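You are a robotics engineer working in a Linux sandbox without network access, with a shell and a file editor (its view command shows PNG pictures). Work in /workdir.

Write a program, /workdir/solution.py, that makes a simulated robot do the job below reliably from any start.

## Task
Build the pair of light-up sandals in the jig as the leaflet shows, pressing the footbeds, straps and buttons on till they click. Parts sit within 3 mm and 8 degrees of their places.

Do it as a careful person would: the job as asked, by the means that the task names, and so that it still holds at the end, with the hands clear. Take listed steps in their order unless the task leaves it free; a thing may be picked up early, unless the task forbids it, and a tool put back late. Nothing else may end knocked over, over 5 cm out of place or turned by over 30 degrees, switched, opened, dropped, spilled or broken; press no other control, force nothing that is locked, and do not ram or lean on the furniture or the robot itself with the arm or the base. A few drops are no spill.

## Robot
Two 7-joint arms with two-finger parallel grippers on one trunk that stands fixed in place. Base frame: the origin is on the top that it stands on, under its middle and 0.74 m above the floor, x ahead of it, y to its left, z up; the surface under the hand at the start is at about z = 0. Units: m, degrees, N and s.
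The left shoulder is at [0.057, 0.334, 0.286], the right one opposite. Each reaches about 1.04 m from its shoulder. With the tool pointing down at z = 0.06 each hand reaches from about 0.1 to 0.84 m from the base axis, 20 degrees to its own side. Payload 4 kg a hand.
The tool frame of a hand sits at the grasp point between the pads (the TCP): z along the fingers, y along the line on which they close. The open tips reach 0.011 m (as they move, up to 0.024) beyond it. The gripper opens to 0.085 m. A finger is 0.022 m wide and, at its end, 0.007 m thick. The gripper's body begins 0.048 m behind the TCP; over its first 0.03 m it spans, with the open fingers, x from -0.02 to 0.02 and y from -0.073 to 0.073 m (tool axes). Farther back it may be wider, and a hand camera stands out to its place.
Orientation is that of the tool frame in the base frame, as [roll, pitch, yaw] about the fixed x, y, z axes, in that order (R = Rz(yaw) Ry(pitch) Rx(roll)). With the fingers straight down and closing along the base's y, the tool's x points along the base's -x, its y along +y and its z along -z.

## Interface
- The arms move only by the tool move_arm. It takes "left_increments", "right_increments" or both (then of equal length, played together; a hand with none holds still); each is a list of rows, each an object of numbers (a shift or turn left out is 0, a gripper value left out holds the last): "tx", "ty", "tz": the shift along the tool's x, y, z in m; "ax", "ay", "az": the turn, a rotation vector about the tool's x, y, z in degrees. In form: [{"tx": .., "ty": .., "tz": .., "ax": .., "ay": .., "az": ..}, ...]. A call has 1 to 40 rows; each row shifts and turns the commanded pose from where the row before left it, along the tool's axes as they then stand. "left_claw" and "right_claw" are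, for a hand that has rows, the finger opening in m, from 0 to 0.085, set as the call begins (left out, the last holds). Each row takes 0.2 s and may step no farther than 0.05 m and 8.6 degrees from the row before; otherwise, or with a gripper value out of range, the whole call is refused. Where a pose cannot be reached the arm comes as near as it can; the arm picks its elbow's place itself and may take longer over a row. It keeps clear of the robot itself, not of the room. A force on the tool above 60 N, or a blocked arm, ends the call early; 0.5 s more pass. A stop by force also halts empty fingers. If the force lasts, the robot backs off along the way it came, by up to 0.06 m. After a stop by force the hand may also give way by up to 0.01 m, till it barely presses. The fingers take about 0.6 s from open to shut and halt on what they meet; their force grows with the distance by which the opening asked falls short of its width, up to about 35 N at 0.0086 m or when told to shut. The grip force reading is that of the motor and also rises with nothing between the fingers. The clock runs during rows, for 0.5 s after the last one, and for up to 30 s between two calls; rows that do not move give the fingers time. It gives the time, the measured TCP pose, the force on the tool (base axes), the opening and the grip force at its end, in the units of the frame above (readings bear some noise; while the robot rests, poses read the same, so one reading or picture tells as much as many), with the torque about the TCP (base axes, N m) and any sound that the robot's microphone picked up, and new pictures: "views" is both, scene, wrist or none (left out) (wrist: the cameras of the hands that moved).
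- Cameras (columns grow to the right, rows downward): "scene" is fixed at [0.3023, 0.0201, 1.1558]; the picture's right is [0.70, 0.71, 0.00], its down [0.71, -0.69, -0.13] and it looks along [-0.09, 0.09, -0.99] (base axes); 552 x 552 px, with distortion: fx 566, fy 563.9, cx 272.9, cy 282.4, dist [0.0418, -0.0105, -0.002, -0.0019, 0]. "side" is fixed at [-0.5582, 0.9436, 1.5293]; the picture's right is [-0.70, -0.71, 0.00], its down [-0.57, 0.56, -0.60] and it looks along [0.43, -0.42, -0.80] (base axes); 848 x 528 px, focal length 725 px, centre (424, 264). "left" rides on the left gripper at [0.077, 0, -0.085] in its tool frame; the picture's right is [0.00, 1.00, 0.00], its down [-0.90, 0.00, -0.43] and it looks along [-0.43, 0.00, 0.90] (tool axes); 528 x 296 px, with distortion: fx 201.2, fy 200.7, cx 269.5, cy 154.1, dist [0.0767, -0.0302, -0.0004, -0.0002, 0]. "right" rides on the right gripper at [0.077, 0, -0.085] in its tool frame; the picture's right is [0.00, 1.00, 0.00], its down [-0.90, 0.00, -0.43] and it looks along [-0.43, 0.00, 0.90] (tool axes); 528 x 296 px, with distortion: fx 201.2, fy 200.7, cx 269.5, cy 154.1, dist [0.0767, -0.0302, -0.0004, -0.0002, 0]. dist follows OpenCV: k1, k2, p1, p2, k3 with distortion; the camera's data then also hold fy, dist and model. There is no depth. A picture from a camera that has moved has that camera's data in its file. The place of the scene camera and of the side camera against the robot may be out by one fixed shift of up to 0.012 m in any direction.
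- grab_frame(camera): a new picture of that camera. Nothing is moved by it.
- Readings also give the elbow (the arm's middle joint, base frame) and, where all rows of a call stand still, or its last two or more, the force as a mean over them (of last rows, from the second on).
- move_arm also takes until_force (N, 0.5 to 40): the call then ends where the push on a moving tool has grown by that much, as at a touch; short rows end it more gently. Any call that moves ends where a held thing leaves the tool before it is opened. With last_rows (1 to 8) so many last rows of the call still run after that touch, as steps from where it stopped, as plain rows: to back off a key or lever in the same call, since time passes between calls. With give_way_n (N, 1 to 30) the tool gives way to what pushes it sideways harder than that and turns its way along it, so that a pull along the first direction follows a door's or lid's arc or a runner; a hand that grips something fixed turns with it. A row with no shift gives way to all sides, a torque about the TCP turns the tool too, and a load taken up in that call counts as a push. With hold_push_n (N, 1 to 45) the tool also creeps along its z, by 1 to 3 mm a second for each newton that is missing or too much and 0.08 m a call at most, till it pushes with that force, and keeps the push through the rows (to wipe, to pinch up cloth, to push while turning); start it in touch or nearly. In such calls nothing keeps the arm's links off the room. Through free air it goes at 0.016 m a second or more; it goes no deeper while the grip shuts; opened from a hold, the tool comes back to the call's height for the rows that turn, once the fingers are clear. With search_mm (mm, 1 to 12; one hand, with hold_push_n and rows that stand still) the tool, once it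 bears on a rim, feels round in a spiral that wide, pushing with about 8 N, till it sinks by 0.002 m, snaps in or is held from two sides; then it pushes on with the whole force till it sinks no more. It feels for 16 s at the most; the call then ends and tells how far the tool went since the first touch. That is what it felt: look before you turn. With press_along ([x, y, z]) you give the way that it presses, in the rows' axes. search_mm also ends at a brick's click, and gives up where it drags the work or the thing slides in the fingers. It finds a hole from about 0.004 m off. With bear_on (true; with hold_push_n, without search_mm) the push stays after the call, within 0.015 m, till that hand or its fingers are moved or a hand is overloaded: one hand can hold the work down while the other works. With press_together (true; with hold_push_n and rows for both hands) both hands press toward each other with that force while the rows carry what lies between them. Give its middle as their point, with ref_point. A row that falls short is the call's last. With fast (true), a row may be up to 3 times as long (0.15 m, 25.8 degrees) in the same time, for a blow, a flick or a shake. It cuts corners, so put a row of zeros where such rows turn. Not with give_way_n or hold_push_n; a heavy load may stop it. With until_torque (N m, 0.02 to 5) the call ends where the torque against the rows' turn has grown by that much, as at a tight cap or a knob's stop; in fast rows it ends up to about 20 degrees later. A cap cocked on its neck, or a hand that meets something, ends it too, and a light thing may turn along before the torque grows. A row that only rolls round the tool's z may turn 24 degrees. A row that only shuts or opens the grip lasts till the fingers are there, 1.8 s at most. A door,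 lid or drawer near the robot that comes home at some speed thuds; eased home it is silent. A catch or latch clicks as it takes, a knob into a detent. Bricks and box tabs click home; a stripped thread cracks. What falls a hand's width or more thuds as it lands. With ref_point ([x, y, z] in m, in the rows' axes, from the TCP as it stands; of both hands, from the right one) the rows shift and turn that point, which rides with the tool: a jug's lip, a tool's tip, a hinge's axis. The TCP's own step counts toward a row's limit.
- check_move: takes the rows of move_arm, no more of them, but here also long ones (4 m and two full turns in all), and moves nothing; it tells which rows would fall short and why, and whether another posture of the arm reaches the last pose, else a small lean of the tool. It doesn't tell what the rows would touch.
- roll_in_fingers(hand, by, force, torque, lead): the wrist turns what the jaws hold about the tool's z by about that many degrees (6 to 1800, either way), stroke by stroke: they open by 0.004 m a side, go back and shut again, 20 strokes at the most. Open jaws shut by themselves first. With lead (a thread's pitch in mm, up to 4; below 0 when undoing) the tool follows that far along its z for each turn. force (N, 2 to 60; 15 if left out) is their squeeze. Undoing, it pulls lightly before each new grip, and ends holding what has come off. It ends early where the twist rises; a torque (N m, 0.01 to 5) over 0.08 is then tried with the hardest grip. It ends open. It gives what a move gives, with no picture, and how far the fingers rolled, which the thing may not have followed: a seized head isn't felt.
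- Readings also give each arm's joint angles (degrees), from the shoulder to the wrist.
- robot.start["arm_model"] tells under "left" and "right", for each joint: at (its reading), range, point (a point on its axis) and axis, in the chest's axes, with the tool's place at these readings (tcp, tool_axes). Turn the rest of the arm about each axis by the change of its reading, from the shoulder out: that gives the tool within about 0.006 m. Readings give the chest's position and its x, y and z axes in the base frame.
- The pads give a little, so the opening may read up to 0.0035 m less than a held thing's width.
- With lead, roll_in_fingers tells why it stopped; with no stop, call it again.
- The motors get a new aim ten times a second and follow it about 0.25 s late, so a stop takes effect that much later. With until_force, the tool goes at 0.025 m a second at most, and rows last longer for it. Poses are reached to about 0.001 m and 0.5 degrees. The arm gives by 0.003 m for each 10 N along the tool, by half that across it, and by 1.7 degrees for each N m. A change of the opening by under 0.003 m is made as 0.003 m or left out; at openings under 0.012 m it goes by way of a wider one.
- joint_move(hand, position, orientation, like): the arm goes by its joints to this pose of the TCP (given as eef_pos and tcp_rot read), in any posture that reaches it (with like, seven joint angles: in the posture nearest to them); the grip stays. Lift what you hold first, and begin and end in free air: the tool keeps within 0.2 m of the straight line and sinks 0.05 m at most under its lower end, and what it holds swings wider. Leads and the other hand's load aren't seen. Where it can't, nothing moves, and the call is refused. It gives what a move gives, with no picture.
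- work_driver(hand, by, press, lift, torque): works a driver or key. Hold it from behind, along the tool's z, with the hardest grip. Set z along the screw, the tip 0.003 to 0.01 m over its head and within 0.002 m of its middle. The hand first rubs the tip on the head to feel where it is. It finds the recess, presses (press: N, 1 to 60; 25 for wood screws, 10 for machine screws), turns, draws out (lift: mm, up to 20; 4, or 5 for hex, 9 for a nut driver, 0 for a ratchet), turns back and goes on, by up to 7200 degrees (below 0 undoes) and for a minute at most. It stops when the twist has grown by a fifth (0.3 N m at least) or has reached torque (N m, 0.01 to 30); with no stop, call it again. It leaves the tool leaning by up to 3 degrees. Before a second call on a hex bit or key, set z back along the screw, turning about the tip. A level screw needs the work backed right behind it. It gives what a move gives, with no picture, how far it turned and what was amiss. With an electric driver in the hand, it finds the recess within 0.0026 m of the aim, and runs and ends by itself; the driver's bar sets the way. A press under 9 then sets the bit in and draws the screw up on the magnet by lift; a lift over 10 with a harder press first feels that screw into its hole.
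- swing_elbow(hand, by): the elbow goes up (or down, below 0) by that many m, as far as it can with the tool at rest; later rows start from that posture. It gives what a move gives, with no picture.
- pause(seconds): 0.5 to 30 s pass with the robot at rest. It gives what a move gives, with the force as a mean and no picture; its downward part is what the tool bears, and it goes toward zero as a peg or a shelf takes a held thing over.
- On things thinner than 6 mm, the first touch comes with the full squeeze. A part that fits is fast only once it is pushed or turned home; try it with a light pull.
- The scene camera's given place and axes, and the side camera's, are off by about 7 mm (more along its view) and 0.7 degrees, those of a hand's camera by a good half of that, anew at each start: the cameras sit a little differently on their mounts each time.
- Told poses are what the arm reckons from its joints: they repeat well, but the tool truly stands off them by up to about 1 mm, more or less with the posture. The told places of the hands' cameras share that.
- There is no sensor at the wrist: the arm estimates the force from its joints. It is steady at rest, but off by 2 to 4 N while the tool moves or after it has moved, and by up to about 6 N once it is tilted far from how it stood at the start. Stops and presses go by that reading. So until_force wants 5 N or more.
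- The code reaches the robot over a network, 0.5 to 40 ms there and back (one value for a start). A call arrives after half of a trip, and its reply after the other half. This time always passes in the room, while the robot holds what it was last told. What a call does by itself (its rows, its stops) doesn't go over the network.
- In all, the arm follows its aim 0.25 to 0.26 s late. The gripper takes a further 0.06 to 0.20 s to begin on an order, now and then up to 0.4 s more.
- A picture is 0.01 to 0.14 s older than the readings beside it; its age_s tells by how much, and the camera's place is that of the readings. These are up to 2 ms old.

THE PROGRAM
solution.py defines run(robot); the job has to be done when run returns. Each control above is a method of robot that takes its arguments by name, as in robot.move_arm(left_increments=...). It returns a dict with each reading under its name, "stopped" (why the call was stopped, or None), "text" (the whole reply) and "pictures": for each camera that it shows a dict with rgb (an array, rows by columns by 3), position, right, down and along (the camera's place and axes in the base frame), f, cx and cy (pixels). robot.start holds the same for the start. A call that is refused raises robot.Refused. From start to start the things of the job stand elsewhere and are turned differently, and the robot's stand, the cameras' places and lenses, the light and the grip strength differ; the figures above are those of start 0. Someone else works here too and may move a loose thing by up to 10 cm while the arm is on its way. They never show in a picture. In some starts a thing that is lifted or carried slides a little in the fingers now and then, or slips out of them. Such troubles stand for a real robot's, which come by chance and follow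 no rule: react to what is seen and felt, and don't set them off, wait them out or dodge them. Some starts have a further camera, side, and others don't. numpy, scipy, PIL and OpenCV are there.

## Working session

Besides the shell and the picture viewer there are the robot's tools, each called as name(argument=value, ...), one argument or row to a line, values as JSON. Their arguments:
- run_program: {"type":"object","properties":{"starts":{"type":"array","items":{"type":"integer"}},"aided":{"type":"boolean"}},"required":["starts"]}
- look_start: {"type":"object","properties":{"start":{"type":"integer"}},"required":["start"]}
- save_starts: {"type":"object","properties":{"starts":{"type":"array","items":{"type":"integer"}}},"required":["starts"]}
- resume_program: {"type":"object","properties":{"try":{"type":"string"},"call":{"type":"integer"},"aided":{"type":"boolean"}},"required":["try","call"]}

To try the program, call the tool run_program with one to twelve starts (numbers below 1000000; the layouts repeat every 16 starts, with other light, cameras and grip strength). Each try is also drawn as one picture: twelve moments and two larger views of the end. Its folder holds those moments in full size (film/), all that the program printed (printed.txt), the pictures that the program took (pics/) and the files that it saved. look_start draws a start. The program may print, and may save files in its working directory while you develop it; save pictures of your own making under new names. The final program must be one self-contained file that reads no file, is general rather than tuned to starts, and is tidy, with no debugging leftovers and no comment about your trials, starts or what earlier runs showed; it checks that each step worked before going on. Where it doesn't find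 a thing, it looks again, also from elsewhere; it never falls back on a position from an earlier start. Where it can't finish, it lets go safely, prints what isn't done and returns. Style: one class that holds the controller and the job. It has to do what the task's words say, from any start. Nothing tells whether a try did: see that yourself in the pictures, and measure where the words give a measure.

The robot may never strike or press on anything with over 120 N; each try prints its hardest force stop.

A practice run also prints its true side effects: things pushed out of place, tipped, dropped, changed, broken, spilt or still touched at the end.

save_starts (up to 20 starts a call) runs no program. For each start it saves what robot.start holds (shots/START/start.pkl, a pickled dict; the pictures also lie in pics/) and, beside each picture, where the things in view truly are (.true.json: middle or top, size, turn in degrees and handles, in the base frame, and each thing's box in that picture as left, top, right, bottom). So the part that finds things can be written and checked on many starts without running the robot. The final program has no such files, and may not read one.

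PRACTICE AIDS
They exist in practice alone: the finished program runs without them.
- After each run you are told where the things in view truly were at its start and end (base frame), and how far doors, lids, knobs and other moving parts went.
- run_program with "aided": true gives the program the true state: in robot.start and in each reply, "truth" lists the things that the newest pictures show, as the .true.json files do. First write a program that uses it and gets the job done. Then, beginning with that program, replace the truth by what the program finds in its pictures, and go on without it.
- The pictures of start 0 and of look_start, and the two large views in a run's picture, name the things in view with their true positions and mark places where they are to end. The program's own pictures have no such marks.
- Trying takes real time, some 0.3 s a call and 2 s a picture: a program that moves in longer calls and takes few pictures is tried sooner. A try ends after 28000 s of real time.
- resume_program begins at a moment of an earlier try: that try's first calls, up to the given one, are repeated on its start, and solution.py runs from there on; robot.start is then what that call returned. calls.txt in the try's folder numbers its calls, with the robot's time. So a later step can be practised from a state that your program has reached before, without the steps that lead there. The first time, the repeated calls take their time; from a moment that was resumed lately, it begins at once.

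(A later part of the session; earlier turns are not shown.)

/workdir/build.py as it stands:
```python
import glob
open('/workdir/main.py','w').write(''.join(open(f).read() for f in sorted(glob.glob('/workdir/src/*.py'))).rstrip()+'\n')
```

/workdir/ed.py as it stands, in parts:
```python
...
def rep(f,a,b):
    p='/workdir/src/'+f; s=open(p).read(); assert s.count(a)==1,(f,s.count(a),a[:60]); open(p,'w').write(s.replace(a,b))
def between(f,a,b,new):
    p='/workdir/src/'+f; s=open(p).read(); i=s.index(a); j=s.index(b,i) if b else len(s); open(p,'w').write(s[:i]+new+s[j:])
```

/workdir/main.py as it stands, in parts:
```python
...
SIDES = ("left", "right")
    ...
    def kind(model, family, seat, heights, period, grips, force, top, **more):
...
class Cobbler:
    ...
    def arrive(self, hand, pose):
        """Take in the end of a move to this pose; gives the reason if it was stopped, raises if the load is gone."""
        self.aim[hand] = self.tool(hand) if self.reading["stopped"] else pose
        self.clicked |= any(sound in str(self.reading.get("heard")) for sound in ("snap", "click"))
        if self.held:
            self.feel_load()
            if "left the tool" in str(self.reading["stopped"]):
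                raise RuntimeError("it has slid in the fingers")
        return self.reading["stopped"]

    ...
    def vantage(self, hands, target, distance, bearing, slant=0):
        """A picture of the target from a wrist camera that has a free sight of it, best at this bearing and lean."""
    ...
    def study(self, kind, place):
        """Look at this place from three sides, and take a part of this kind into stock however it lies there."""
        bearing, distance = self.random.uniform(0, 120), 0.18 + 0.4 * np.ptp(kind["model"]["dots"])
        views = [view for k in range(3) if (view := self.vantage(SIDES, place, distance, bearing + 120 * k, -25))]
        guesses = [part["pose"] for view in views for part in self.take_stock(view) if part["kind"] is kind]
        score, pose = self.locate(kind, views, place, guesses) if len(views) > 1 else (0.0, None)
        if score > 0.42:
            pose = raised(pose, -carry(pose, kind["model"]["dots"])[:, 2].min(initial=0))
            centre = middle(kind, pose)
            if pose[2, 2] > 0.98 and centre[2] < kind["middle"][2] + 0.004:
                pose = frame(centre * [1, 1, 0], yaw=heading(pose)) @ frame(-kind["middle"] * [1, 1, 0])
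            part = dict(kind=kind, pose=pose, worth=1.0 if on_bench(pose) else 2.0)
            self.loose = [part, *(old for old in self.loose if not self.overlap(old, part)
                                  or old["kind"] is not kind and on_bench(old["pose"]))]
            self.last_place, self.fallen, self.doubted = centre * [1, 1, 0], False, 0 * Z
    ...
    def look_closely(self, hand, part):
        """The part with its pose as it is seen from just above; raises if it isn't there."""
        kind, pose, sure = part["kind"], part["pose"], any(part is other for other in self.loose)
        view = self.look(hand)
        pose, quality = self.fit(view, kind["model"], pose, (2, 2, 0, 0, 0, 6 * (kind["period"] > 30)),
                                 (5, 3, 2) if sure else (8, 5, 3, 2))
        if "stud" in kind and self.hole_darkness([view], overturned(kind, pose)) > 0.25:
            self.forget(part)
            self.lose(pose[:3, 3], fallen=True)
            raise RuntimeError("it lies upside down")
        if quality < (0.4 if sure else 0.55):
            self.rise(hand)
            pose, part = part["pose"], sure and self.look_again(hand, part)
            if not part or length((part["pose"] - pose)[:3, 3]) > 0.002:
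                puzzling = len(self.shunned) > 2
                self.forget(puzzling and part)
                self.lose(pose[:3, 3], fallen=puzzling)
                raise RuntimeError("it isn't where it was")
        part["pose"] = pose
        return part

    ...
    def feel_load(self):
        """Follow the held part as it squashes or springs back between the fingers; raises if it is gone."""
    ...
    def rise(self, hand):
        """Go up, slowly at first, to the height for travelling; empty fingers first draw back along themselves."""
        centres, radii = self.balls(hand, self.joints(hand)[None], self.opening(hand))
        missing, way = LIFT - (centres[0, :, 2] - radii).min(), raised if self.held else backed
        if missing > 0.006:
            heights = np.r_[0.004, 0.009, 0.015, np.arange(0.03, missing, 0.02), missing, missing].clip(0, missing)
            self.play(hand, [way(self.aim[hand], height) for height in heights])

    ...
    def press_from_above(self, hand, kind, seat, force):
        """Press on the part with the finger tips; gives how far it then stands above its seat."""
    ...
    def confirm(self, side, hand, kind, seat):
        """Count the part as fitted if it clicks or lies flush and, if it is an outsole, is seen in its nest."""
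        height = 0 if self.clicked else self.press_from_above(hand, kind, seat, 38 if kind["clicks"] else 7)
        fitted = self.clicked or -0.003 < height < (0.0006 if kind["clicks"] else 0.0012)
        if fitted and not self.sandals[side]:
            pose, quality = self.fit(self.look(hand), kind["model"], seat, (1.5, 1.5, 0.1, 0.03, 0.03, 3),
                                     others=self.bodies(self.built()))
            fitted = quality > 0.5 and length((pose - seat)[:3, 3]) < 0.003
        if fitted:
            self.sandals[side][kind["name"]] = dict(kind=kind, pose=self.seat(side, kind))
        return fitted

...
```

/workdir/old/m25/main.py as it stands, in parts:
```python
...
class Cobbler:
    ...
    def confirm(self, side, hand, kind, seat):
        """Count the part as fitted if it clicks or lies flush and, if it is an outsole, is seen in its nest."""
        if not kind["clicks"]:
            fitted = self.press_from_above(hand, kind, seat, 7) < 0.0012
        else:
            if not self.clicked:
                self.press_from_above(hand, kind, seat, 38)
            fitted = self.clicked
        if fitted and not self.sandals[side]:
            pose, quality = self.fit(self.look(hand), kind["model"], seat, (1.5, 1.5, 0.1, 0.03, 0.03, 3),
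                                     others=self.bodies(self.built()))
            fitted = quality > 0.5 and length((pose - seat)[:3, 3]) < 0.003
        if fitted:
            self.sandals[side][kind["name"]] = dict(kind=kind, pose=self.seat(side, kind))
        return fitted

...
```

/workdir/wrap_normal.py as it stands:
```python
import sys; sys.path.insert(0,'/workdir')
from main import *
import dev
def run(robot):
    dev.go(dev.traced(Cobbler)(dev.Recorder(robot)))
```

```bash
cd /workdir; cat > tmp/e.py <<'E'
from ed import *
between('7_place.py','''        height = 0 if self.clicked''','''        if fitted and not self.sandals[side]:''','''        if not kind["clicks"]:
            fitted = self.press_from_above(hand, kind, seat, 7) < 0.001
        else:
            if not self.clicked:
                self.press_from_above(hand, kind, seat, 38)
            fitted, self.clicked = self.clicked, False
''')
rep('3_motion.py','''        if self.held:
            self.feel_load()''','''        if self.held and not self.clicked:
            self.feel_load()''')
rep('6_pick.py','''        self.rise(hand)
        if hold["final"]:
''','''        self.rise(hand)
        self.shunned = []
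        if hold["final"]:
''')
rep('5_find.py','''        """Look at this place from three sides, and take a part of this kind into stock however it lies there."""''','''        """Look at this place from three sides and from above, and take a part of this kind into stock however it lies."""''')
rep('5_find.py','''        views = [view for k in range(3) if (view := self.vantage(SIDES, place, distance, bearing + 120 * k, -25))]
''','''        views = [view for way, slant in ((0, -25), (60, 15), (120, -25), (240, -25))
                 if (view := self.vantage(SIDES, place, distance, bearing + way, slant))]
''')
rep('5_find.py','        if score > 0.42:','        if score > 0.36:')
E
./py tmp/e.py && python3 build.py; cp wrap_normal.py solution.py; grep -n "clicked" main.py
```

```text
437:        self.clicked = False
648:        self.clicked |= any(sound in str(self.reading.get("heard")) for sound in ("snap", "click"))
649:        if self.held and not self.clicked:
1810:            if self.clicked or self.lag(hand) * STIFFNESS > force:
1831:            if not self.clicked:
1833:            fitted, self.clicked = self.clicked, False
1847:        seat, self.clicked = self.align(side, hand, kind), False
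1881:                reached, self.clicked = self.reach(SIDES, *self.ways_in(side, kind, grip)), False
```

run_program(
  starts=[96,97,98,99,101,103,105,107,108,109,110,111],
  aided=true,
)

```text
start 96: the program ran to its end; ended at 1279 s after 814 calls; force stops 0; side effects: none; picture: runs/027_start96/film.png
truly, at the start (base frame, m): left outsole middle [0.219, 0.353, 0.009], turned -96.0 degrees; light module middle [0.244, 0.709, 0.004], turned -136.0 degrees; arch shank middle [0.336, 0.633, 0.004], turned -110.0 degrees; ball cushion middle [0.079, 0.432, 0.004], turned -171.0 degrees; right outsole middle [0.334, 0.018, 0.009], turned -98.0 degrees; light module middle [0.378, -0.252, 0.004], turned -174.0 degrees; arch shank middle [0.331, -0.254, 0.004], turned -91.0 degrees; ball cushion middle [0.098, -0.084, 0.004], turned 46.0 degrees; left footbed middle [0.271, -0.118, 0.005], turned -94.0 degrees; toe strap middle [0.116, 0.641, 0.025], turned -154.0 degrees; flower button middle [0.387, 0.501, 0.005], turned -124.0 degrees; instep strap middle [0.418, 0.196, 0.03], turned -137.0 degrees; round button middle [0.449, 0.099, 0.005], turned -141.0 degrees; heel strap middle [0.432, 0.434, 0.023], turned -68.0 degrees; right footbed middle [0.268, 0.486, 0.005], turned -61.0 degrees; toe strap middle [0.509, -0.094, 0.025], turned 177.0 degrees
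truly, at the end (base frame, m): left outsole middle [0.276, 0.224, 0.019], turned -90.0 degrees; light module middle [0.22, 0.224, 0.019], turned 89.0 degrees; arch shank middle [0.266, 0.223, 0.019], turned 91.0 degrees; ball cushion middle [0.317, 0.223, 0.019], turned -6.0 degrees; right outsole middle [0.276, 0.117, 0.019], turned -91.0 degrees; light module middle [0.221, 0.117, 0.019], turned -90.0 degrees; arch shank middle [0.266, 0.117, 0.019], turned -90.0 degrees; left footbed middle [0.276, 0.224, 0.029], turned -90.0 degrees; toe strap middle [0.315, 0.223, 0.044], turned 89.0 degrees; flower button middle [0.315, 0.223, 0.069], turned -151.0 degrees; instep strap middle [0.273, 0.224, 0.049], turned -91.0 degrees; round button middle [0.273, 0.224, 0.08], turned -112.0 degrees; heel strap middle [0.211, 0.224, 0.042], turned -90.0 degrees; right footbed middle [0.276, 0.117, 0.03], turned -90.0 degrees; toe strap middle [0.315, 0.116, 0.044], turned -90.0 degrees; flower button middle [0.315, 0.116, 0.069], turned 90.0 degrees
[1279 s] #814 both sandals are built
refusals 0 real 1229

start 97: the program ran to its end; ended at 2111 s after 1145 calls; force stops 0; side effects: none; picture: runs/027_start97/film.png
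truly, at the start (base frame, m): left outsole middle [0.272, 0.24, 0.009], turned -92.0 degrees; light module middle [0.092, 0.41, 0.004], turned -144.0 degrees; arch shank middle [0.248, 0.574, 0.004], turned -110.0 degrees; ball cushion middle [0.009, 0.466, 0.004], turned -24.0 degrees; right outsole middle [0.316, -0.083, 0.009], turned -91.0 degrees; light module middle [0.266, -0.425, 0.004], turned -28.0 degrees; arch shank middle [0.168, -0.404, 0.004], turned -49.0 degrees; ball cushion middle [0.493, -0.369, 0.004], turned 133.0 degrees; left footbed middle [0.216, -0.212, 0.005], turned -123.0 degrees; toe strap middle [0.116, 0.585, 0.025], turned 108.0 degrees; flower button middle [0.195, 0.435, 0.005], turned -122.0 degrees; instep strap middle [0.417, 0.279, 0.03], turned 43.0 degrees; round button middle [0.212, 0.508, 0.005], turned -42.0 degrees; heel strap middle [0.333, 0.498, 0.023], turned -97.0 degrees; right footbed middle [0.345, 0.384, 0.005], turned -89.0 degrees; toe strap middle [0.187, -0.495, 0.025], turned -164.0 degrees
truly, at the end (base frame, m): left outsole middle [0.277, 0.123, 0.019], turned -91.0 degrees; light module middle [0.221, 0.124, 0.019], turned -90.0 degrees; arch shank middle [0.266, 0.123, 0.019], turned -90.0 degrees; ball cushion middle [0.319, 0.123, 0.019], turned -101.0 degrees; right outsole middle [0.277, 0.017, 0.019], turned -90.0 degrees; light module middle [0.221, 0.017, 0.019], turned -89.0 degrees; arch shank middle [0.266, 0.017, 0.019], turned -90.0 degrees; ball cushion middle [0.318, 0.017, 0.019], turned -167.0 degrees; left footbed middle [0.277, 0.123, 0.029], turned -91.0 degrees; toe strap middle [0.316, 0.123, 0.044], turned -90.0 degrees; flower button middle [0.316, 0.123, 0.069], turned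 -89.0 degrees; instep strap middle [0.274, 0.123, 0.049], turned 89.0 degrees; round button middle [0.274, 0.123, 0.08], turned -119.0 degrees; heel strap middle [0.211, 0.124, 0.042], turned -91.0 degrees; right footbed middle [0.277, 0.017, 0.029], turned -89.0 degrees; toe strap middle [0.316, 0.017, 0.044], turned -90.0 degrees
[463 s] #244 arch shank for the left sandal: it slipped out of the fingers
[590 s] #299 arch shank for the left sandal: the fingers didn't get hold of it
[829 s] #408 arch shank for the right sandal: no hand can get at it
[846 s] #416 arch shank for the right sandal: it isn't where it was
[1188 s] #634 toe strap for the left sandal: it has slid in the fingers
[1312 s] #698 toe strap for the right sandal: the fingers didn't get hold of it
[1797 s] #937 heel strap for the right sandal: it isn't where it was
[2111 s] #1145 both sandals are built
refusals 0 real 1958

start 98: the program ran to its end; ended at 2361 s after 1213 calls; force stops 0; side effects: none; picture: runs/027_start98/film.png
truly, at the start (base frame, m): left outsole middle [0.221, 0.24, 0.009], turned -84.0 degrees; light module middle [0.016, 0.403, 0.004], turned -157.0 degrees; arch shank middle [0.263, 0.512, 0.004], turned -122.0 degrees; ball cushion middle [0.062, 0.566, 0.004], turned 129.0 degrees; right outsole middle [0.158, -0.094, 0.009], turned -116.0 degrees; light module middle [-0.004, -0.133, 0.004], turned -159.0 degrees; arch shank middle [0.189, -0.346, 0.004], turned -57.0 degrees; ball cushion middle [-0.006, -0.215, 0.004], turned 157.0 degrees; left footbed middle [0.208, -0.242, 0.005], turned -94.0 degrees; toe strap middle [0.396, 0.301, 0.025], turned 108.0 degrees; flower button middle [0.362, 0.193, 0.005], turned -51.0 degrees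; instep strap middle [0.248, 0.582, 0.03], turned 123.0 degrees; round button middle [0.261, 0.454, 0.005], turned -20.0 degrees; heel strap middle [0.366, 0.507, 0.023], turned -32.0 degrees; right footbed middle [0.216, 0.389, 0.005], turned -98.0 degrees; toe strap middle [0.35, -0.255, 0.025], turned -6.0 degrees
truly, at the end (base frame, m): left outsole middle [0.277, 0.124, 0.019], turned -90.0 degrees; light module middle [0.221, 0.124, 0.019], turned 90.0 degrees; arch shank middle [0.266, 0.124, 0.019], turned 90.0 degrees; ball cushion middle [0.318, 0.124, 0.019], turned 114.0 degrees; right outsole middle [0.277, 0.017, 0.019], turned -90.0 degrees; arch shank middle [0.266, 0.016, 0.019], turned -89.0 degrees; ball cushion middle [0.318, 0.017, 0.019], turned -172.0 degrees; left footbed middle [0.277, 0.124, 0.029], turned -90.0 degrees; toe strap middle [0.316, 0.124, 0.044], turned 90.0 degrees; flower button middle [0.316, 0.124, 0.069], turned -30.0 degrees; instep strap middle [0.274, 0.124, 0.049], turned 90.0 degrees; round button middle [0.274, 0.124, 0.08], turned -4.0 degrees; heel strap middle [0.211, 0.123, 0.042], turned -90.0 degrees; right footbed middle [0.277, 0.017, 0.029], turned -90.0 degrees; toe strap middle [0.316, 0.017, 0.044], turned -90.0 degrees; flower button middle [0.316, 0.017, 0.069], turned -28.0 degrees
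[195 s] #59 left outsole for the left sandal: it slipped out of the fingers
[987 s] #545 toe strap for the right sandal: it isn't where it was
[2361 s] #1213 both sandals are built
refusals 0 real 2164

start 99: the program ran to its end; ended at 1439 s after 885 calls; force stops 0; side effects: none; picture: runs/027_start99/film.png
truly, at the start (base frame, m): left outsole middle [0.22, 0.098, 0.009], turned -91.0 degrees; light module middle [0.343, 0.029, 0.004], turned -167.0 degrees; arch shank middle [0.079, 0.256, 0.004], turned -124.0 degrees; ball cushion middle [0.457, 0.208, 0.004], turned -83.0 degrees; right outsole middle [0.274, -0.233, 0.009], turned -87.0 degrees; light module middle [-0.029, -0.453, 0.004], turned -149.0 degrees; arch shank middle [0.215, -0.541, 0.004], turned -110.0 degrees; ball cushion middle [0.084, -0.454, 0.004], turned -155.0 degrees; left footbed middle [0.25, -0.356, 0.005], turned -65.0 degrees; toe strap middle [0.152, 0.465, 0.025], turned -31.0 degrees; flower button middle [0.428, 0.327, 0.005], turned -178.0 degrees; instep strap middle [-0.055, 0.159, 0.03], turned 126.0 degrees; round button middle [0.235, 0.3, 0.005], turned -81.0 degrees; heel strap middle [-0.067, 0.339, 0.023], turned -169.0 degrees; right footbed middle [0.26, 0.23, 0.005], turned -102.0 degrees; toe strap middle [0.155, -0.622, 0.025], turned 86.0 degrees
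truly, at the end (base frame, m): left outsole middle [0.226, -0.027, 0.019], turned -89.0 degrees; light module middle [0.17, -0.028, 0.019], turned 91.0 degrees; arch shank middle [0.215, -0.028, 0.019], turned -89.0 degrees; ball cushion middle [0.266, -0.026, 0.019], turned -83.0 degrees; right outsole middle [0.226, -0.134, 0.019], turned -90.0 degrees; light module middle [0.17, -0.133, 0.019], turned 90.0 degrees; left footbed middle [0.226, -0.027, 0.029], turned -90.0 degrees; toe strap middle [0.265, -0.027, 0.044], turned -89.0 degrees; flower button middle [0.265, -0.027, 0.069], turned 91.0 degrees; instep strap middle [0.223, -0.027, 0.049], turned 91.0 degrees; round button middle [0.223, -0.027, 0.08], turned -108.0 degrees; heel strap middle [0.16, -0.028, 0.042], turned -89.0 degrees; right footbed middle [0.226, -0.134, 0.029], turned -90.0 degrees; toe strap middle [0.265, -0.134, 0.044], turned 90.0 degrees; flower button middle [0.265, -0.134, 0.069], turned -148.0 degrees; instep strap middle [0.223, -0.134, 0.049], turned -90.0 degrees
[1440 s] #885 both sandals are built
refusals 2 real 1357

start 101: the program ran to its end; ended at 1298 s after 839 calls; force stops 0; side effects: none; picture: runs/027_start101/film.png
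truly, at the start (base frame, m): left outsole middle [0.274, 0.087, 0.009], turned -91.0 degrees; light module middle [0.163, 0.368, 0.004], turned -150.0 degrees; arch shank middle [0.284, 0.366, 0.004], turned -107.0 degrees; ball cushion middle [0.346, 0.323, 0.004], turned -56.0 degrees; right outsole middle [0.274, -0.257, 0.009], turned -86.0 degrees; light module middle [0.323, -0.54, 0.004], turned 86.0 degrees; arch shank middle [0.176, -0.544, 0.004], turned -102.0 degrees; ball cushion middle [0.468, -0.373, 0.004], turned 174.0 degrees; left footbed middle [0.294, -0.36, 0.005], turned -91.0 degrees; toe strap middle [0.401, 0.055, 0.025], turned 68.0 degrees; flower button middle [0.293, 0.287, 0.005], turned -30.0 degrees; instep strap middle [0.082, 0.057, 0.03], turned 36.0 degrees; round button middle [0.115, -0.003, 0.005], turned -167.0 degrees; heel strap middle [0.153, 0.244, 0.023], turned 52.0 degrees; right footbed middle [0.29, 0.19, 0.005], turned -83.0 degrees; toe strap middle [0.217, -0.438, 0.025], turned -159.0 degrees
truly, at the end (base frame, m): left outsole middle [0.275, -0.027, 0.019], turned -90.0 degrees; ball cushion middle [0.316, -0.027, 0.019], turned -116.0 degrees; right outsole middle [0.275, -0.133, 0.019], turned -89.0 degrees; light module middle [0.22, -0.133, 0.019], turned 91.0 degrees; ball cushion middle [0.317, -0.133, 0.019], turned -154.0 degrees; left footbed middle [0.275, -0.027, 0.029], turned -90.0 degrees; toe strap middle [0.314, -0.027, 0.044], turned 90.0 degrees; flower button middle [0.314, -0.027, 0.069], turned -32.0 degrees; instep strap middle [0.272, -0.027, 0.049], turned 90.0 degrees; round button middle [0.272, -0.027, 0.08], turned 148.0 degrees; heel strap middle [0.21, -0.027, 0.042],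 turned -90.0 degrees; right footbed middle [0.275, -0.133, 0.029], turned -90.0 degrees; toe strap middle [0.314, -0.133, 0.044], turned -90.0 degrees; flower button middle [0.314, -0.133, 0.069], turned -92.0 degrees; instep strap middle [0.272, -0.133, 0.049], turned 90.0 degrees; round button middle [0.272, -0.133, 0.08], turned -47.0 degrees
[1298 s] #839 both sandals are built
refusals 0 real 1308

start 103: the program ran to its end; ended at 1395 s after 884 calls; force stops 0; side effects: none; picture: runs/027_start103/film.png
truly, at the start (base frame, m): left outsole middle [0.258, 0.072, 0.009], turned -88.0 degrees; light module middle [0.189, 0.299, 0.004], turned -42.0 degrees; arch shank middle [0.26, 0.372, 0.004], turned -124.0 degrees; ball cushion middle [0.314, 0.294, 0.004], turned 6.0 degrees; right outsole middle [0.218, -0.277, 0.009], turned -89.0 degrees; light module middle [0.389, -0.518, 0.004], turned -107.0 degrees; arch shank middle [0.14, -0.515, 0.004], turned -111.0 degrees; ball cushion middle [0.299, -0.509, 0.004], turned -12.0 degrees; left footbed middle [0.256, -0.382, 0.005], turned -89.0 degrees; toe strap middle [0.178, 0.44, 0.025], turned -42.0 degrees; flower button middle [-0.018, 0.24, 0.005], turned -30.0 degrees; instep strap middle [0.446, 0.177, 0.03], turned -116.0 degrees; round button middle [0.283, 0.428, 0.005], turned 72.0 degrees; heel strap middle [-0.043, 0.095, 0.023], turned 180.0 degrees; right footbed middle [0.25, 0.198, 0.005], turned -99.0 degrees; toe strap middle [0.312, -0.588, 0.025], turned -166.0 degrees
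truly, at the end (base frame, m): left outsole middle [0.225, -0.027, 0.019], turned -90.0 degrees; light module middle [0.17, -0.026, 0.019], turned -91.0 degrees; arch shank middle [0.215, -0.027, 0.019], turned -90.0 degrees; ball cushion middle [0.266, -0.027, 0.019], turned 8.0 degrees; right outsole middle [0.227, -0.133, 0.019], turned -90.0 degrees; light module middle [0.171, -0.134, 0.019], turned 91.0 degrees; arch shank middle [0.216, -0.133, 0.019], turned 90.0 degrees; ball cushion middle [0.267, -0.133, 0.019], turned 80.0 degrees; left footbed middle [0.225, -0.027, 0.029], turned -91.0 degrees; toe strap middle [0.264, -0.027, 0.044], turned -90.0 degrees; flower button middle [0.264, -0.027, 0.069], turned -91.0 degrees; instep strap middle [0.222, -0.027, 0.049], turned -90.0 degrees; round button middle [0.222, -0.027, 0.08], turned 12.0 degrees; heel strap middle [0.16, -0.026, 0.042], turned -91.0 degrees; right footbed middle [0.227, -0.133, 0.029], turned -90.0 degrees; toe strap middle [0.266, -0.133, 0.044], turned -90.0 degrees
[1395 s] #884 both sandals are built
refusals 0 real 1396

start 105: the program ran to its end; ended at 2001 s after 1168 calls; force stops 0; side effects: none; picture: runs/027_start105/film.png
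truly, at the start (base frame, m): left outsole middle [0.209, -0.016, 0.009], turned -100.0 degrees; light module middle [0.04, -0.102, 0.004], turned 63.0 degrees; arch shank middle [0.239, 0.262, 0.004], turned -64.0 degrees; ball cushion middle [0.372, 0.367, 0.004], turned 139.0 degrees; right outsole middle [0.271, -0.362, 0.009], turned -106.0 degrees; light module middle [0.183, -0.689, 0.004], turned 68.0 degrees; arch shank middle [0.119, -0.621, 0.004], turned -48.0 degrees; ball cushion middle [0.174, -0.583, 0.004], turned -178.0 degrees; left footbed middle [0.22, -0.497, 0.005], turned -77.0 degrees; toe strap middle [0.429, 0.091, 0.025], turned 85.0 degrees; flower button middle [0.024, 0.104, 0.005], turned -36.0 degrees; instep strap middle [0.011, 0.241, 0.03], turned 75.0 degrees; round button middle [0.381, -0.01, 0.005], turned 64.0 degrees; heel strap middle [0.189, 0.353, 0.023], turned -1.0 degrees; right footbed middle [0.209, 0.119, 0.005], turned -71.0 degrees; toe strap middle [0.382, -0.621, 0.025], turned 17.0 degrees
truly, at the end (base frame, m): left outsole middle [0.226, -0.126, 0.019], turned -90.0 degrees; light module middle [0.17, -0.127, 0.019], turned 91.0 degrees; arch shank middle [0.216, -0.127, 0.019], turned 91.0 degrees; ball cushion middle [0.268, -0.126, 0.019], turned -43.0 degrees; right outsole middle [0.227, -0.233, 0.019], turned -90.0 degrees; left footbed middle [0.226, -0.126, 0.029], turned -90.0 degrees; toe strap middle [0.265, -0.126, 0.044], turned 90.0 degrees; flower button middle [0.265, -0.126, 0.069], turned -89.0 degrees; instep strap middle [0.223, -0.126, 0.049], turned -90.0 degrees; round button middle [0.223, -0.126, 0.08], turned 34.0 degrees; heel strap middle [0.161, -0.127, 0.042], turned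 -90.0 degrees; right footbed middle [0.227, -0.233, 0.029], turned -89.0 degrees; toe strap middle [0.266, -0.233, 0.044], turned 91.0 degrees; flower button middle [0.266, -0.233, 0.069], turned -150.0 degrees; instep strap middle [0.224, -0.233, 0.049], turned 90.0 degrees; round button middle [0.224, -0.233, 0.08], turned 73.0 degrees
[195 s] #58 left outsole for the left sandal: it slipped out of the fingers
[253 s] #83 left outsole for the left sandal: it slipped out of the fingers
[450 s] #205 light module for the left sandal: it isn't where it was
[659 s] #322 arch shank for the left sandal: it isn't where it was
[850 s] #440 ball cushion for the left sandal: it slipped out of the fingers
[995 s] #520 ball cushion for the right sandal: it slipped out of the fingers
[1647 s] #956 heel strap for the right sandal: it slipped out of the fingers
[2001 s] #1168 both sandals are built
refusals 0 real 1847

start 107: the program ran to its end; ended at 2236 s after 1394 calls; force stops 0; side effects: none; picture: runs/027_start107/film.png
truly, at the start (base frame, m): left outsole middle [0.304, 0.146, 0.009], turned -85.0 degrees; light module middle [0.399, 0.273, 0.004], turned 141.0 degrees; arch shank middle [0.309, 0.451, 0.004], turned -114.0 degrees; ball cushion middle [0.486, 0.164, 0.004], turned 34.0 degrees; right outsole middle [0.295, -0.229, 0.009], turned -90.0 degrees; light module middle [0.39, -0.347, 0.004], turned -37.0 degrees; arch shank middle [0.268, -0.507, 0.004], turned -102.0 degrees; ball cushion middle [0.327, -0.535, 0.004], turned 69.0 degrees; left footbed middle [0.251, -0.318, 0.005], turned -90.0 degrees; toe strap middle [0.164, 0.42, 0.025], turned 40.0 degrees; flower button middle [0.084, 0.518, 0.005], turned -28.0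 degrees; instep strap middle [0.17, 0.335, 0.03], turned 171.0 degrees; round button middle [0.431, 0.397, 0.005], turned 79.0 degrees; heel strap middle [0.529, 0.452, 0.023], turned -108.0 degrees; right footbed middle [0.231, 0.26, 0.005], turned -90.0 degrees; toe strap middle [0.382, -0.423, 0.025], turned -66.0 degrees
truly, at the end (base frame, m): left outsole middle [0.277, 0.023, 0.019], turned -90.0 degrees; light module middle [0.221, 0.024, 0.019], turned 90.0 degrees; arch shank middle [0.265, 0.023, 0.019], turned 89.0 degrees; ball cushion middle [0.318, 0.023, 0.019], turned 16.0 degrees; right outsole middle [0.277, -0.084, 0.019], turned -90.0 degrees; light module middle [0.221, -0.083, 0.019], turned -90.0 degrees; arch shank middle [0.266, -0.084, 0.019], turned -88.0 degrees; ball cushion middle [0.318, -0.084, 0.019], turned -111.0 degrees; left footbed middle [0.277, 0.023, 0.029], turned -90.0 degrees; toe strap middle [0.316, 0.023, 0.044], turned 90.0 degrees; flower button middle [0.316, 0.023, 0.069], turned -150.0 degrees; instep strap middle [0.274, 0.023, 0.049], turned 90.0 degrees; round button middle [0.274, 0.023, 0.08], turned 20.0 degrees; heel strap middle [0.211, 0.023, 0.042], turned -90.0 degrees; right footbed middle [0.277, -0.084, 0.029], turned -90.0 degrees; toe strap middle [0.316, -0.084, 0.044], turned -89.0 degrees
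[150 s] #41 left outsole for the left sandal: it isn't where it was
[170 s] #54 left outsole for the left sandal: it slipped out of the fingers
[397 s] #186 light module for the right sandal: it slipped out of the fingers
[545 s] #247 light module for the right sandal: it slipped out of the fingers
[784 s] #391 ball cushion for the left sandal: it slipped out of the fingers
[884 s] #454 ball cushion for the right sandal: it slipped out of the fingers
[1248 s] #717 toe strap for the left sandal: it doesn't go into its seat
[1408 s] #866 toe strap for the left sandal: it doesn't go into its seat
[1491 s] #901 toe strap for the left sandal: it has slid in the fingers
[2236 s] #1394 both sandals are built
refusals 0 real 2153

start 108: the program ran to its end; ended at 1259 s after 806 calls; force stops 0; side effects: none; picture: runs/027_start108/film.png
truly, at the start (base frame, m): left outsole middle [0.302, 0.261, 0.009], turned -93.0 degrees; light module middle [0.545, 0.43, 0.004], turned 11.0 degrees; arch shank middle [0.125, 0.422, 0.004], turned -79.0 degrees; ball cushion middle [0.368, 0.535, 0.004], turned 65.0 degrees; right outsole middle [0.346, -0.089, 0.009], turned -108.0 degrees; light module middle [0.369, -0.487, 0.004], turned 166.0 degrees; arch shank middle [0.268, -0.392, 0.004], turned -52.0 degrees; ball cushion middle [0.442, -0.3, 0.004], turned 6.0 degrees; left footbed middle [0.339, -0.223, 0.005], turned -96.0 degrees; toe strap middle [0.043, 0.434, 0.025], turned -147.0 degrees; flower button middle [0.456, 0.326, 0.005], turned -84.0 degrees; instep strap middle [0.171, 0.357, 0.03], turned -106.0 degrees; round button middle [0.507, 0.335, 0.005], turned -93.0 degrees; heel strap middle [0.232, 0.585, 0.023], turned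 -148.0 degrees; right footbed middle [0.308, 0.39, 0.005], turned -54.0 degrees; toe strap middle [0.325, -0.327, 0.025], turned 76.0 degrees
truly, at the end (base frame, m): left outsole middle [0.277, 0.123, 0.019], turned -90.0 degrees; light module middle [0.221, 0.124, 0.019], turned -90.0 degrees; arch shank middle [0.266, 0.123, 0.019], turned 89.0 degrees; ball cushion middle [0.318, 0.123, 0.019], turned 4.0 degrees; right outsole middle [0.277, 0.017, 0.019], turned -90.0 degrees; light module middle [0.221, 0.017, 0.019], turned -90.0 degrees; arch shank middle [0.266, 0.017, 0.019], turned -90.0 degrees; left footbed middle [0.277, 0.123, 0.029], turned -91.0 degrees; toe strap middle [0.316, 0.123, 0.044], turned 90.0 degrees; flower button middle [0.316, 0.123, 0.069], turned 150.0 degrees; instep strap middle [0.274, 0.123, 0.049], turned -90.0 degrees; round button middle [0.274, 0.123, 0.08], turned -154.0 degrees; heel strap middle [0.211, 0.124, 0.042], turned -91.0 degrees; right footbed middle [0.277, 0.017, 0.029], turned -90.0 degrees; toe strap middle [0.316, 0.017, 0.044], turned 90.0 degrees; flower button middle [0.316, 0.017, 0.069], turned 149.0 degrees
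[1259 s] #806 both sandals are built
refusals 1 real 1223

start 109: the program ran to its end; ended at 2009 s after 1091 calls; force stops 0; side effects: none; picture: runs/027_start109/film.png
truly, at the start (base frame, m): left outsole middle [0.297, 0.143, 0.009], turned -105.0 degrees; light module middle [0.197, 0.41, 0.004], turned 103.0 degrees; arch shank middle [0.34, 0.45, 0.004], turned -67.0 degrees; ball cushion middle [0.433, 0.26, 0.004], turned 11.0 degrees; right outsole middle [0.23, -0.216, 0.009], turned -91.0 degrees; light module middle [0.1, -0.248, 0.004], turned 171.0 degrees; arch shank middle [0.142, -0.444, 0.004], turned -48.0 degrees; ball cushion middle [0.409, -0.21, 0.004], turned -11.0 degrees; left footbed middle [0.262, -0.339, 0.005], turned -98.0 degrees; toe strap middle [0.075, 0.119, 0.025], turned 30.0 degrees; flower button middle [0.451, 0.108, 0.005], turned -105.0 degrees; instep strap middle [0.252, 0.52, 0.03], turned -77.0 degrees; round button middle [0.028, 0.229, 0.005], turned -51.0 degrees; heel strap middle [0.51, 0.295, 0.023], turned -83.0 degrees; right footbed middle [0.289, 0.308, 0.005], turned -63.0 degrees; toe strap middle [0.462, -0.333, 0.025], turned -26.0 degrees
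truly, at the end (base frame, m): left outsole middle [0.276, 0.023, 0.019], turned -90.0 degrees; light module middle [0.22, 0.023, 0.019], turned -90.0 degrees; arch shank middle [0.265, 0.023, 0.019], turned -90.0 degrees; ball cushion middle [0.317, 0.023, 0.019], turned -17.0 degrees; right outsole middle [0.277, -0.083, 0.019], turned -90.0 degrees; light module middle [0.221, -0.084, 0.019], turned 91.0 degrees; arch shank middle [0.266, -0.083, 0.019], turned -89.0 degrees; left footbed middle [0.276, 0.023, 0.029], turned -90.0 degrees; toe strap middle [0.315, 0.023, 0.044], turned -90.0 degrees; flower button middle [0.315, 0.023, 0.069], turned -89.0 degrees; instep strap middle [0.273, 0.023, 0.049], turned -90.0 degrees; round button middle [0.273, 0.023, 0.08], turned -111.0 degrees; heel strap middle [0.21, 0.023, 0.042], turned -90.0 degrees; right footbed middle [0.277, -0.083, 0.029], turned -89.0 degrees; toe strap middle [0.316, -0.082, 0.044], turned -90.0 degrees; flower button middle [0.316, -0.082, 0.069], turned -90.0 degrees
[286 s] #139 light module for the left sandal: it slipped out of the fingers
[425 s] #196 light module for the left sandal: it slipped out of the fingers
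[734 s] #299 light module for the left sandal: it slipped out of the fingers
[804 s] #321 light module for the left sandal: it isn't where it was
[988 s] #441 arch shank for the right sandal: no hand can get at it
[1216 s] #600 right footbed for the right sandal: it has slid in the fingers
[1502 s] #801 heel strap for the left sandal: it slipped out of the fingers
[1735 s] #906 heel strap for the right sandal: it isn't where it was
[2009 s] #1091 both sandals are built
refusals 3 real 1774

start 110: the program ran to its end; ended at 1654 s after 1055 calls; force stops 0; side effects: none; picture: runs/027_start110/film.png
truly, at the start (base frame, m): left outsole middle [0.244, 0.216, 0.009], turned -92.0 degrees; light module middle [0.266, 0.525, 0.004], turned 144.0 degrees; arch shank middle [0.279, 0.475, 0.004], turned -107.0 degrees; ball cushion middle [0.159, 0.343, 0.004], turned 155.0 degrees; right outsole middle [0.266, -0.173, 0.009], turned -89.0 degrees; light module middle [0.13, -0.441, 0.004], turned -34.0 degrees; arch shank middle [0.221, -0.435, 0.004], turned -57.0 degrees; ball cushion middle [0.437, -0.259, 0.004], turned 26.0 degrees; left footbed middle [0.231, -0.309, 0.005], turned -68.0 degrees; toe strap middle [0.097, 0.406, 0.025], turned 169.0 degrees; flower button middle [0.395, 0.252, 0.005], turned -163.0 degrees; instep strap middle [0.088, 0.168, 0.03], turned 145.0 degrees; round button middle [0.43, 0.306, 0.005], turned -59.0 degrees; heel strap middle [0.498, 0.557, 0.023], turned -173.0 degrees; right footbed middle [0.283, 0.324, 0.005], turned -76.0 degrees; toe strap middle [0.233, -0.511, 0.025], turned 66.0 degrees
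truly, at the end (base frame, m): left outsole middle [0.277, 0.073, 0.019], turned -90.0 degrees; light module middle [0.221, 0.073, 0.019], turned 90.0 degrees; arch shank middle [0.265, 0.073, 0.019], turned 90.0 degrees; ball cushion middle [0.318, 0.073, 0.019], turned 139.0 degrees; right outsole middle [0.277, -0.033, 0.019], turned -90.0 degrees; arch shank middle [0.266, -0.033, 0.019], turned 91.0 degrees; ball cushion middle [0.318, -0.032, 0.019], turned 57.0 degrees; left footbed middle [0.277, 0.073, 0.029], turned -90.0 degrees; toe strap middle [0.316, 0.073, 0.044], turned 90.0 degrees; flower button middle [0.316, 0.073, 0.069], turned -150.0 degrees; instep strap middle [0.274, 0.073, 0.049], turned 90.0 degrees; round button middle [0.274, 0.073, 0.08], turned 113.0 degrees; heel strap middle [0.211, 0.073, 0.042], turned -90.0 degrees; right footbed middle [0.277, -0.033, 0.029], turned -89.0 degrees; toe strap middle [0.316, -0.032, 0.044], turned 90.0 degrees; flower button middle [0.316, -0.032, 0.069], turned -30.0 degrees
[929 s] #613 toe strap for the right sandal: it doesn't go into its seat
[1235 s] #817 round button for the left sandal: it slipped out of the fingers
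[1654 s] #1055 both sandals are built
refusals 2 real 1628

start 111: the program ran to its end; ended at 2539 s after 1404 calls; force stops 0; side effects: none; picture: runs/027_start111/film.png
truly, at the start (base frame, m): left outsole middle [0.311, 0.357, 0.009], turned -99.0 degrees; light module middle [0.253, 0.565, 0.004], turned -75.0 degrees; arch shank middle [0.215, 0.623, 0.004], turned -106.0 degrees; ball cushion middle [0.451, 0.452, 0.004], turned 156.0 degrees; right outsole middle [0.161, 0.006, 0.009], turned -112.0 degrees; light module middle [0.206, -0.242, 0.004], turned -169.0 degrees; arch shank middle [0.117, -0.194, 0.004], turned -79.0 degrees; ball cushion middle [0.417, -0.007, 0.004], turned -145.0 degrees; left footbed middle [0.25, -0.119, 0.005], turned -97.0 degrees; toe strap middle [0.161, 0.699, 0.025], turned -41.0 degrees; flower button middle [0.17, 0.456, 0.005], turned -78.0 degrees; instep strap middle [0.417, 0.601, 0.03], turned 50.0 degrees; round button middle [0.317, 0.696, 0.005], turned -129.0 degrees; heel strap middle [0.074, 0.521, 0.023], turned -171.0 degrees; right footbed middle [0.302, 0.486, 0.005], turned -106.0 degrees; toe strap middle [0.028, -0.211, 0.025], turned 84.0 degrees
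truly, at the end (base frame, m): left outsole middle [0.275, 0.223, 0.019], turned -90.0 degrees; light module middle [0.22, 0.223, 0.019], turned 89.0 degrees; arch shank middle [0.265, 0.223, 0.019], turned 90.0 degrees; ball cushion middle [0.317, 0.223, 0.019], turned 124.0 degrees; right outsole middle [0.276, 0.117, 0.019], turned -90.0 degrees; light module middle [0.221, 0.116, 0.019], turned -89.0 degrees; arch shank middle [0.266, 0.116, 0.019], turned -90.0 degrees; left footbed middle [0.275, 0.223, 0.029], turned -91.0 degrees; toe strap middle [0.314, 0.223, 0.044], turned -90.0 degrees; flower button middle [0.314, 0.223, 0.069], turned -90.0 degrees; instep strap middle [0.272, 0.223, 0.049], turned -90.0 degrees; round button middle [0.272, 0.223, 0.08], turned 142.0 degrees; heel strap middle [0.21, 0.223, 0.042], turned -89.0 degrees; right footbed middle [0.276, 0.117, 0.029], turned -90.0 degrees; toe strap middle [0.315, 0.117, 0.044], turned 90.0 degrees; flower button middle [0.315, 0.117, 0.069], turned -30.0 degrees
[288 s] #98 right outsole for the right sandal: it isn't where it was
[490 s] #221 light module for the right sandal: it slipped out of the fingers
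[670 s] #313 arch shank for the left sandal: it slipped out of the fingers
[810 s] #391 arch shank for the right sandal: the fingers didn't get hold of it
[989 s] #465 arch shank for the right sandal: the fingers didn't get hold of it
[1070 s] #496 arch shank for the right sandal: it slipped out of the fingers
[1270 s] #585 arch shank for the right sandal: the fingers didn't get hold of it
[1793 s] #954 toe strap for the left sandal: it doesn't go into its seat
[1966 s] #1042 toe strap for the right sandal: it has slid in the fingers
[2392 s] #1323 flower button for the left sandal: it has slid in the fingers
[2539 s] #1404 both sandals are built
gave up
refusals 2 real 2343
```

```bash
cd /workdir && python3 build.py && cp main.py solution.py && wc -l solution.py && ls runs | tail -5
```

```text
1958 solution.py
027_start111
027_start96
027_start97
027_start98
027_start99
```

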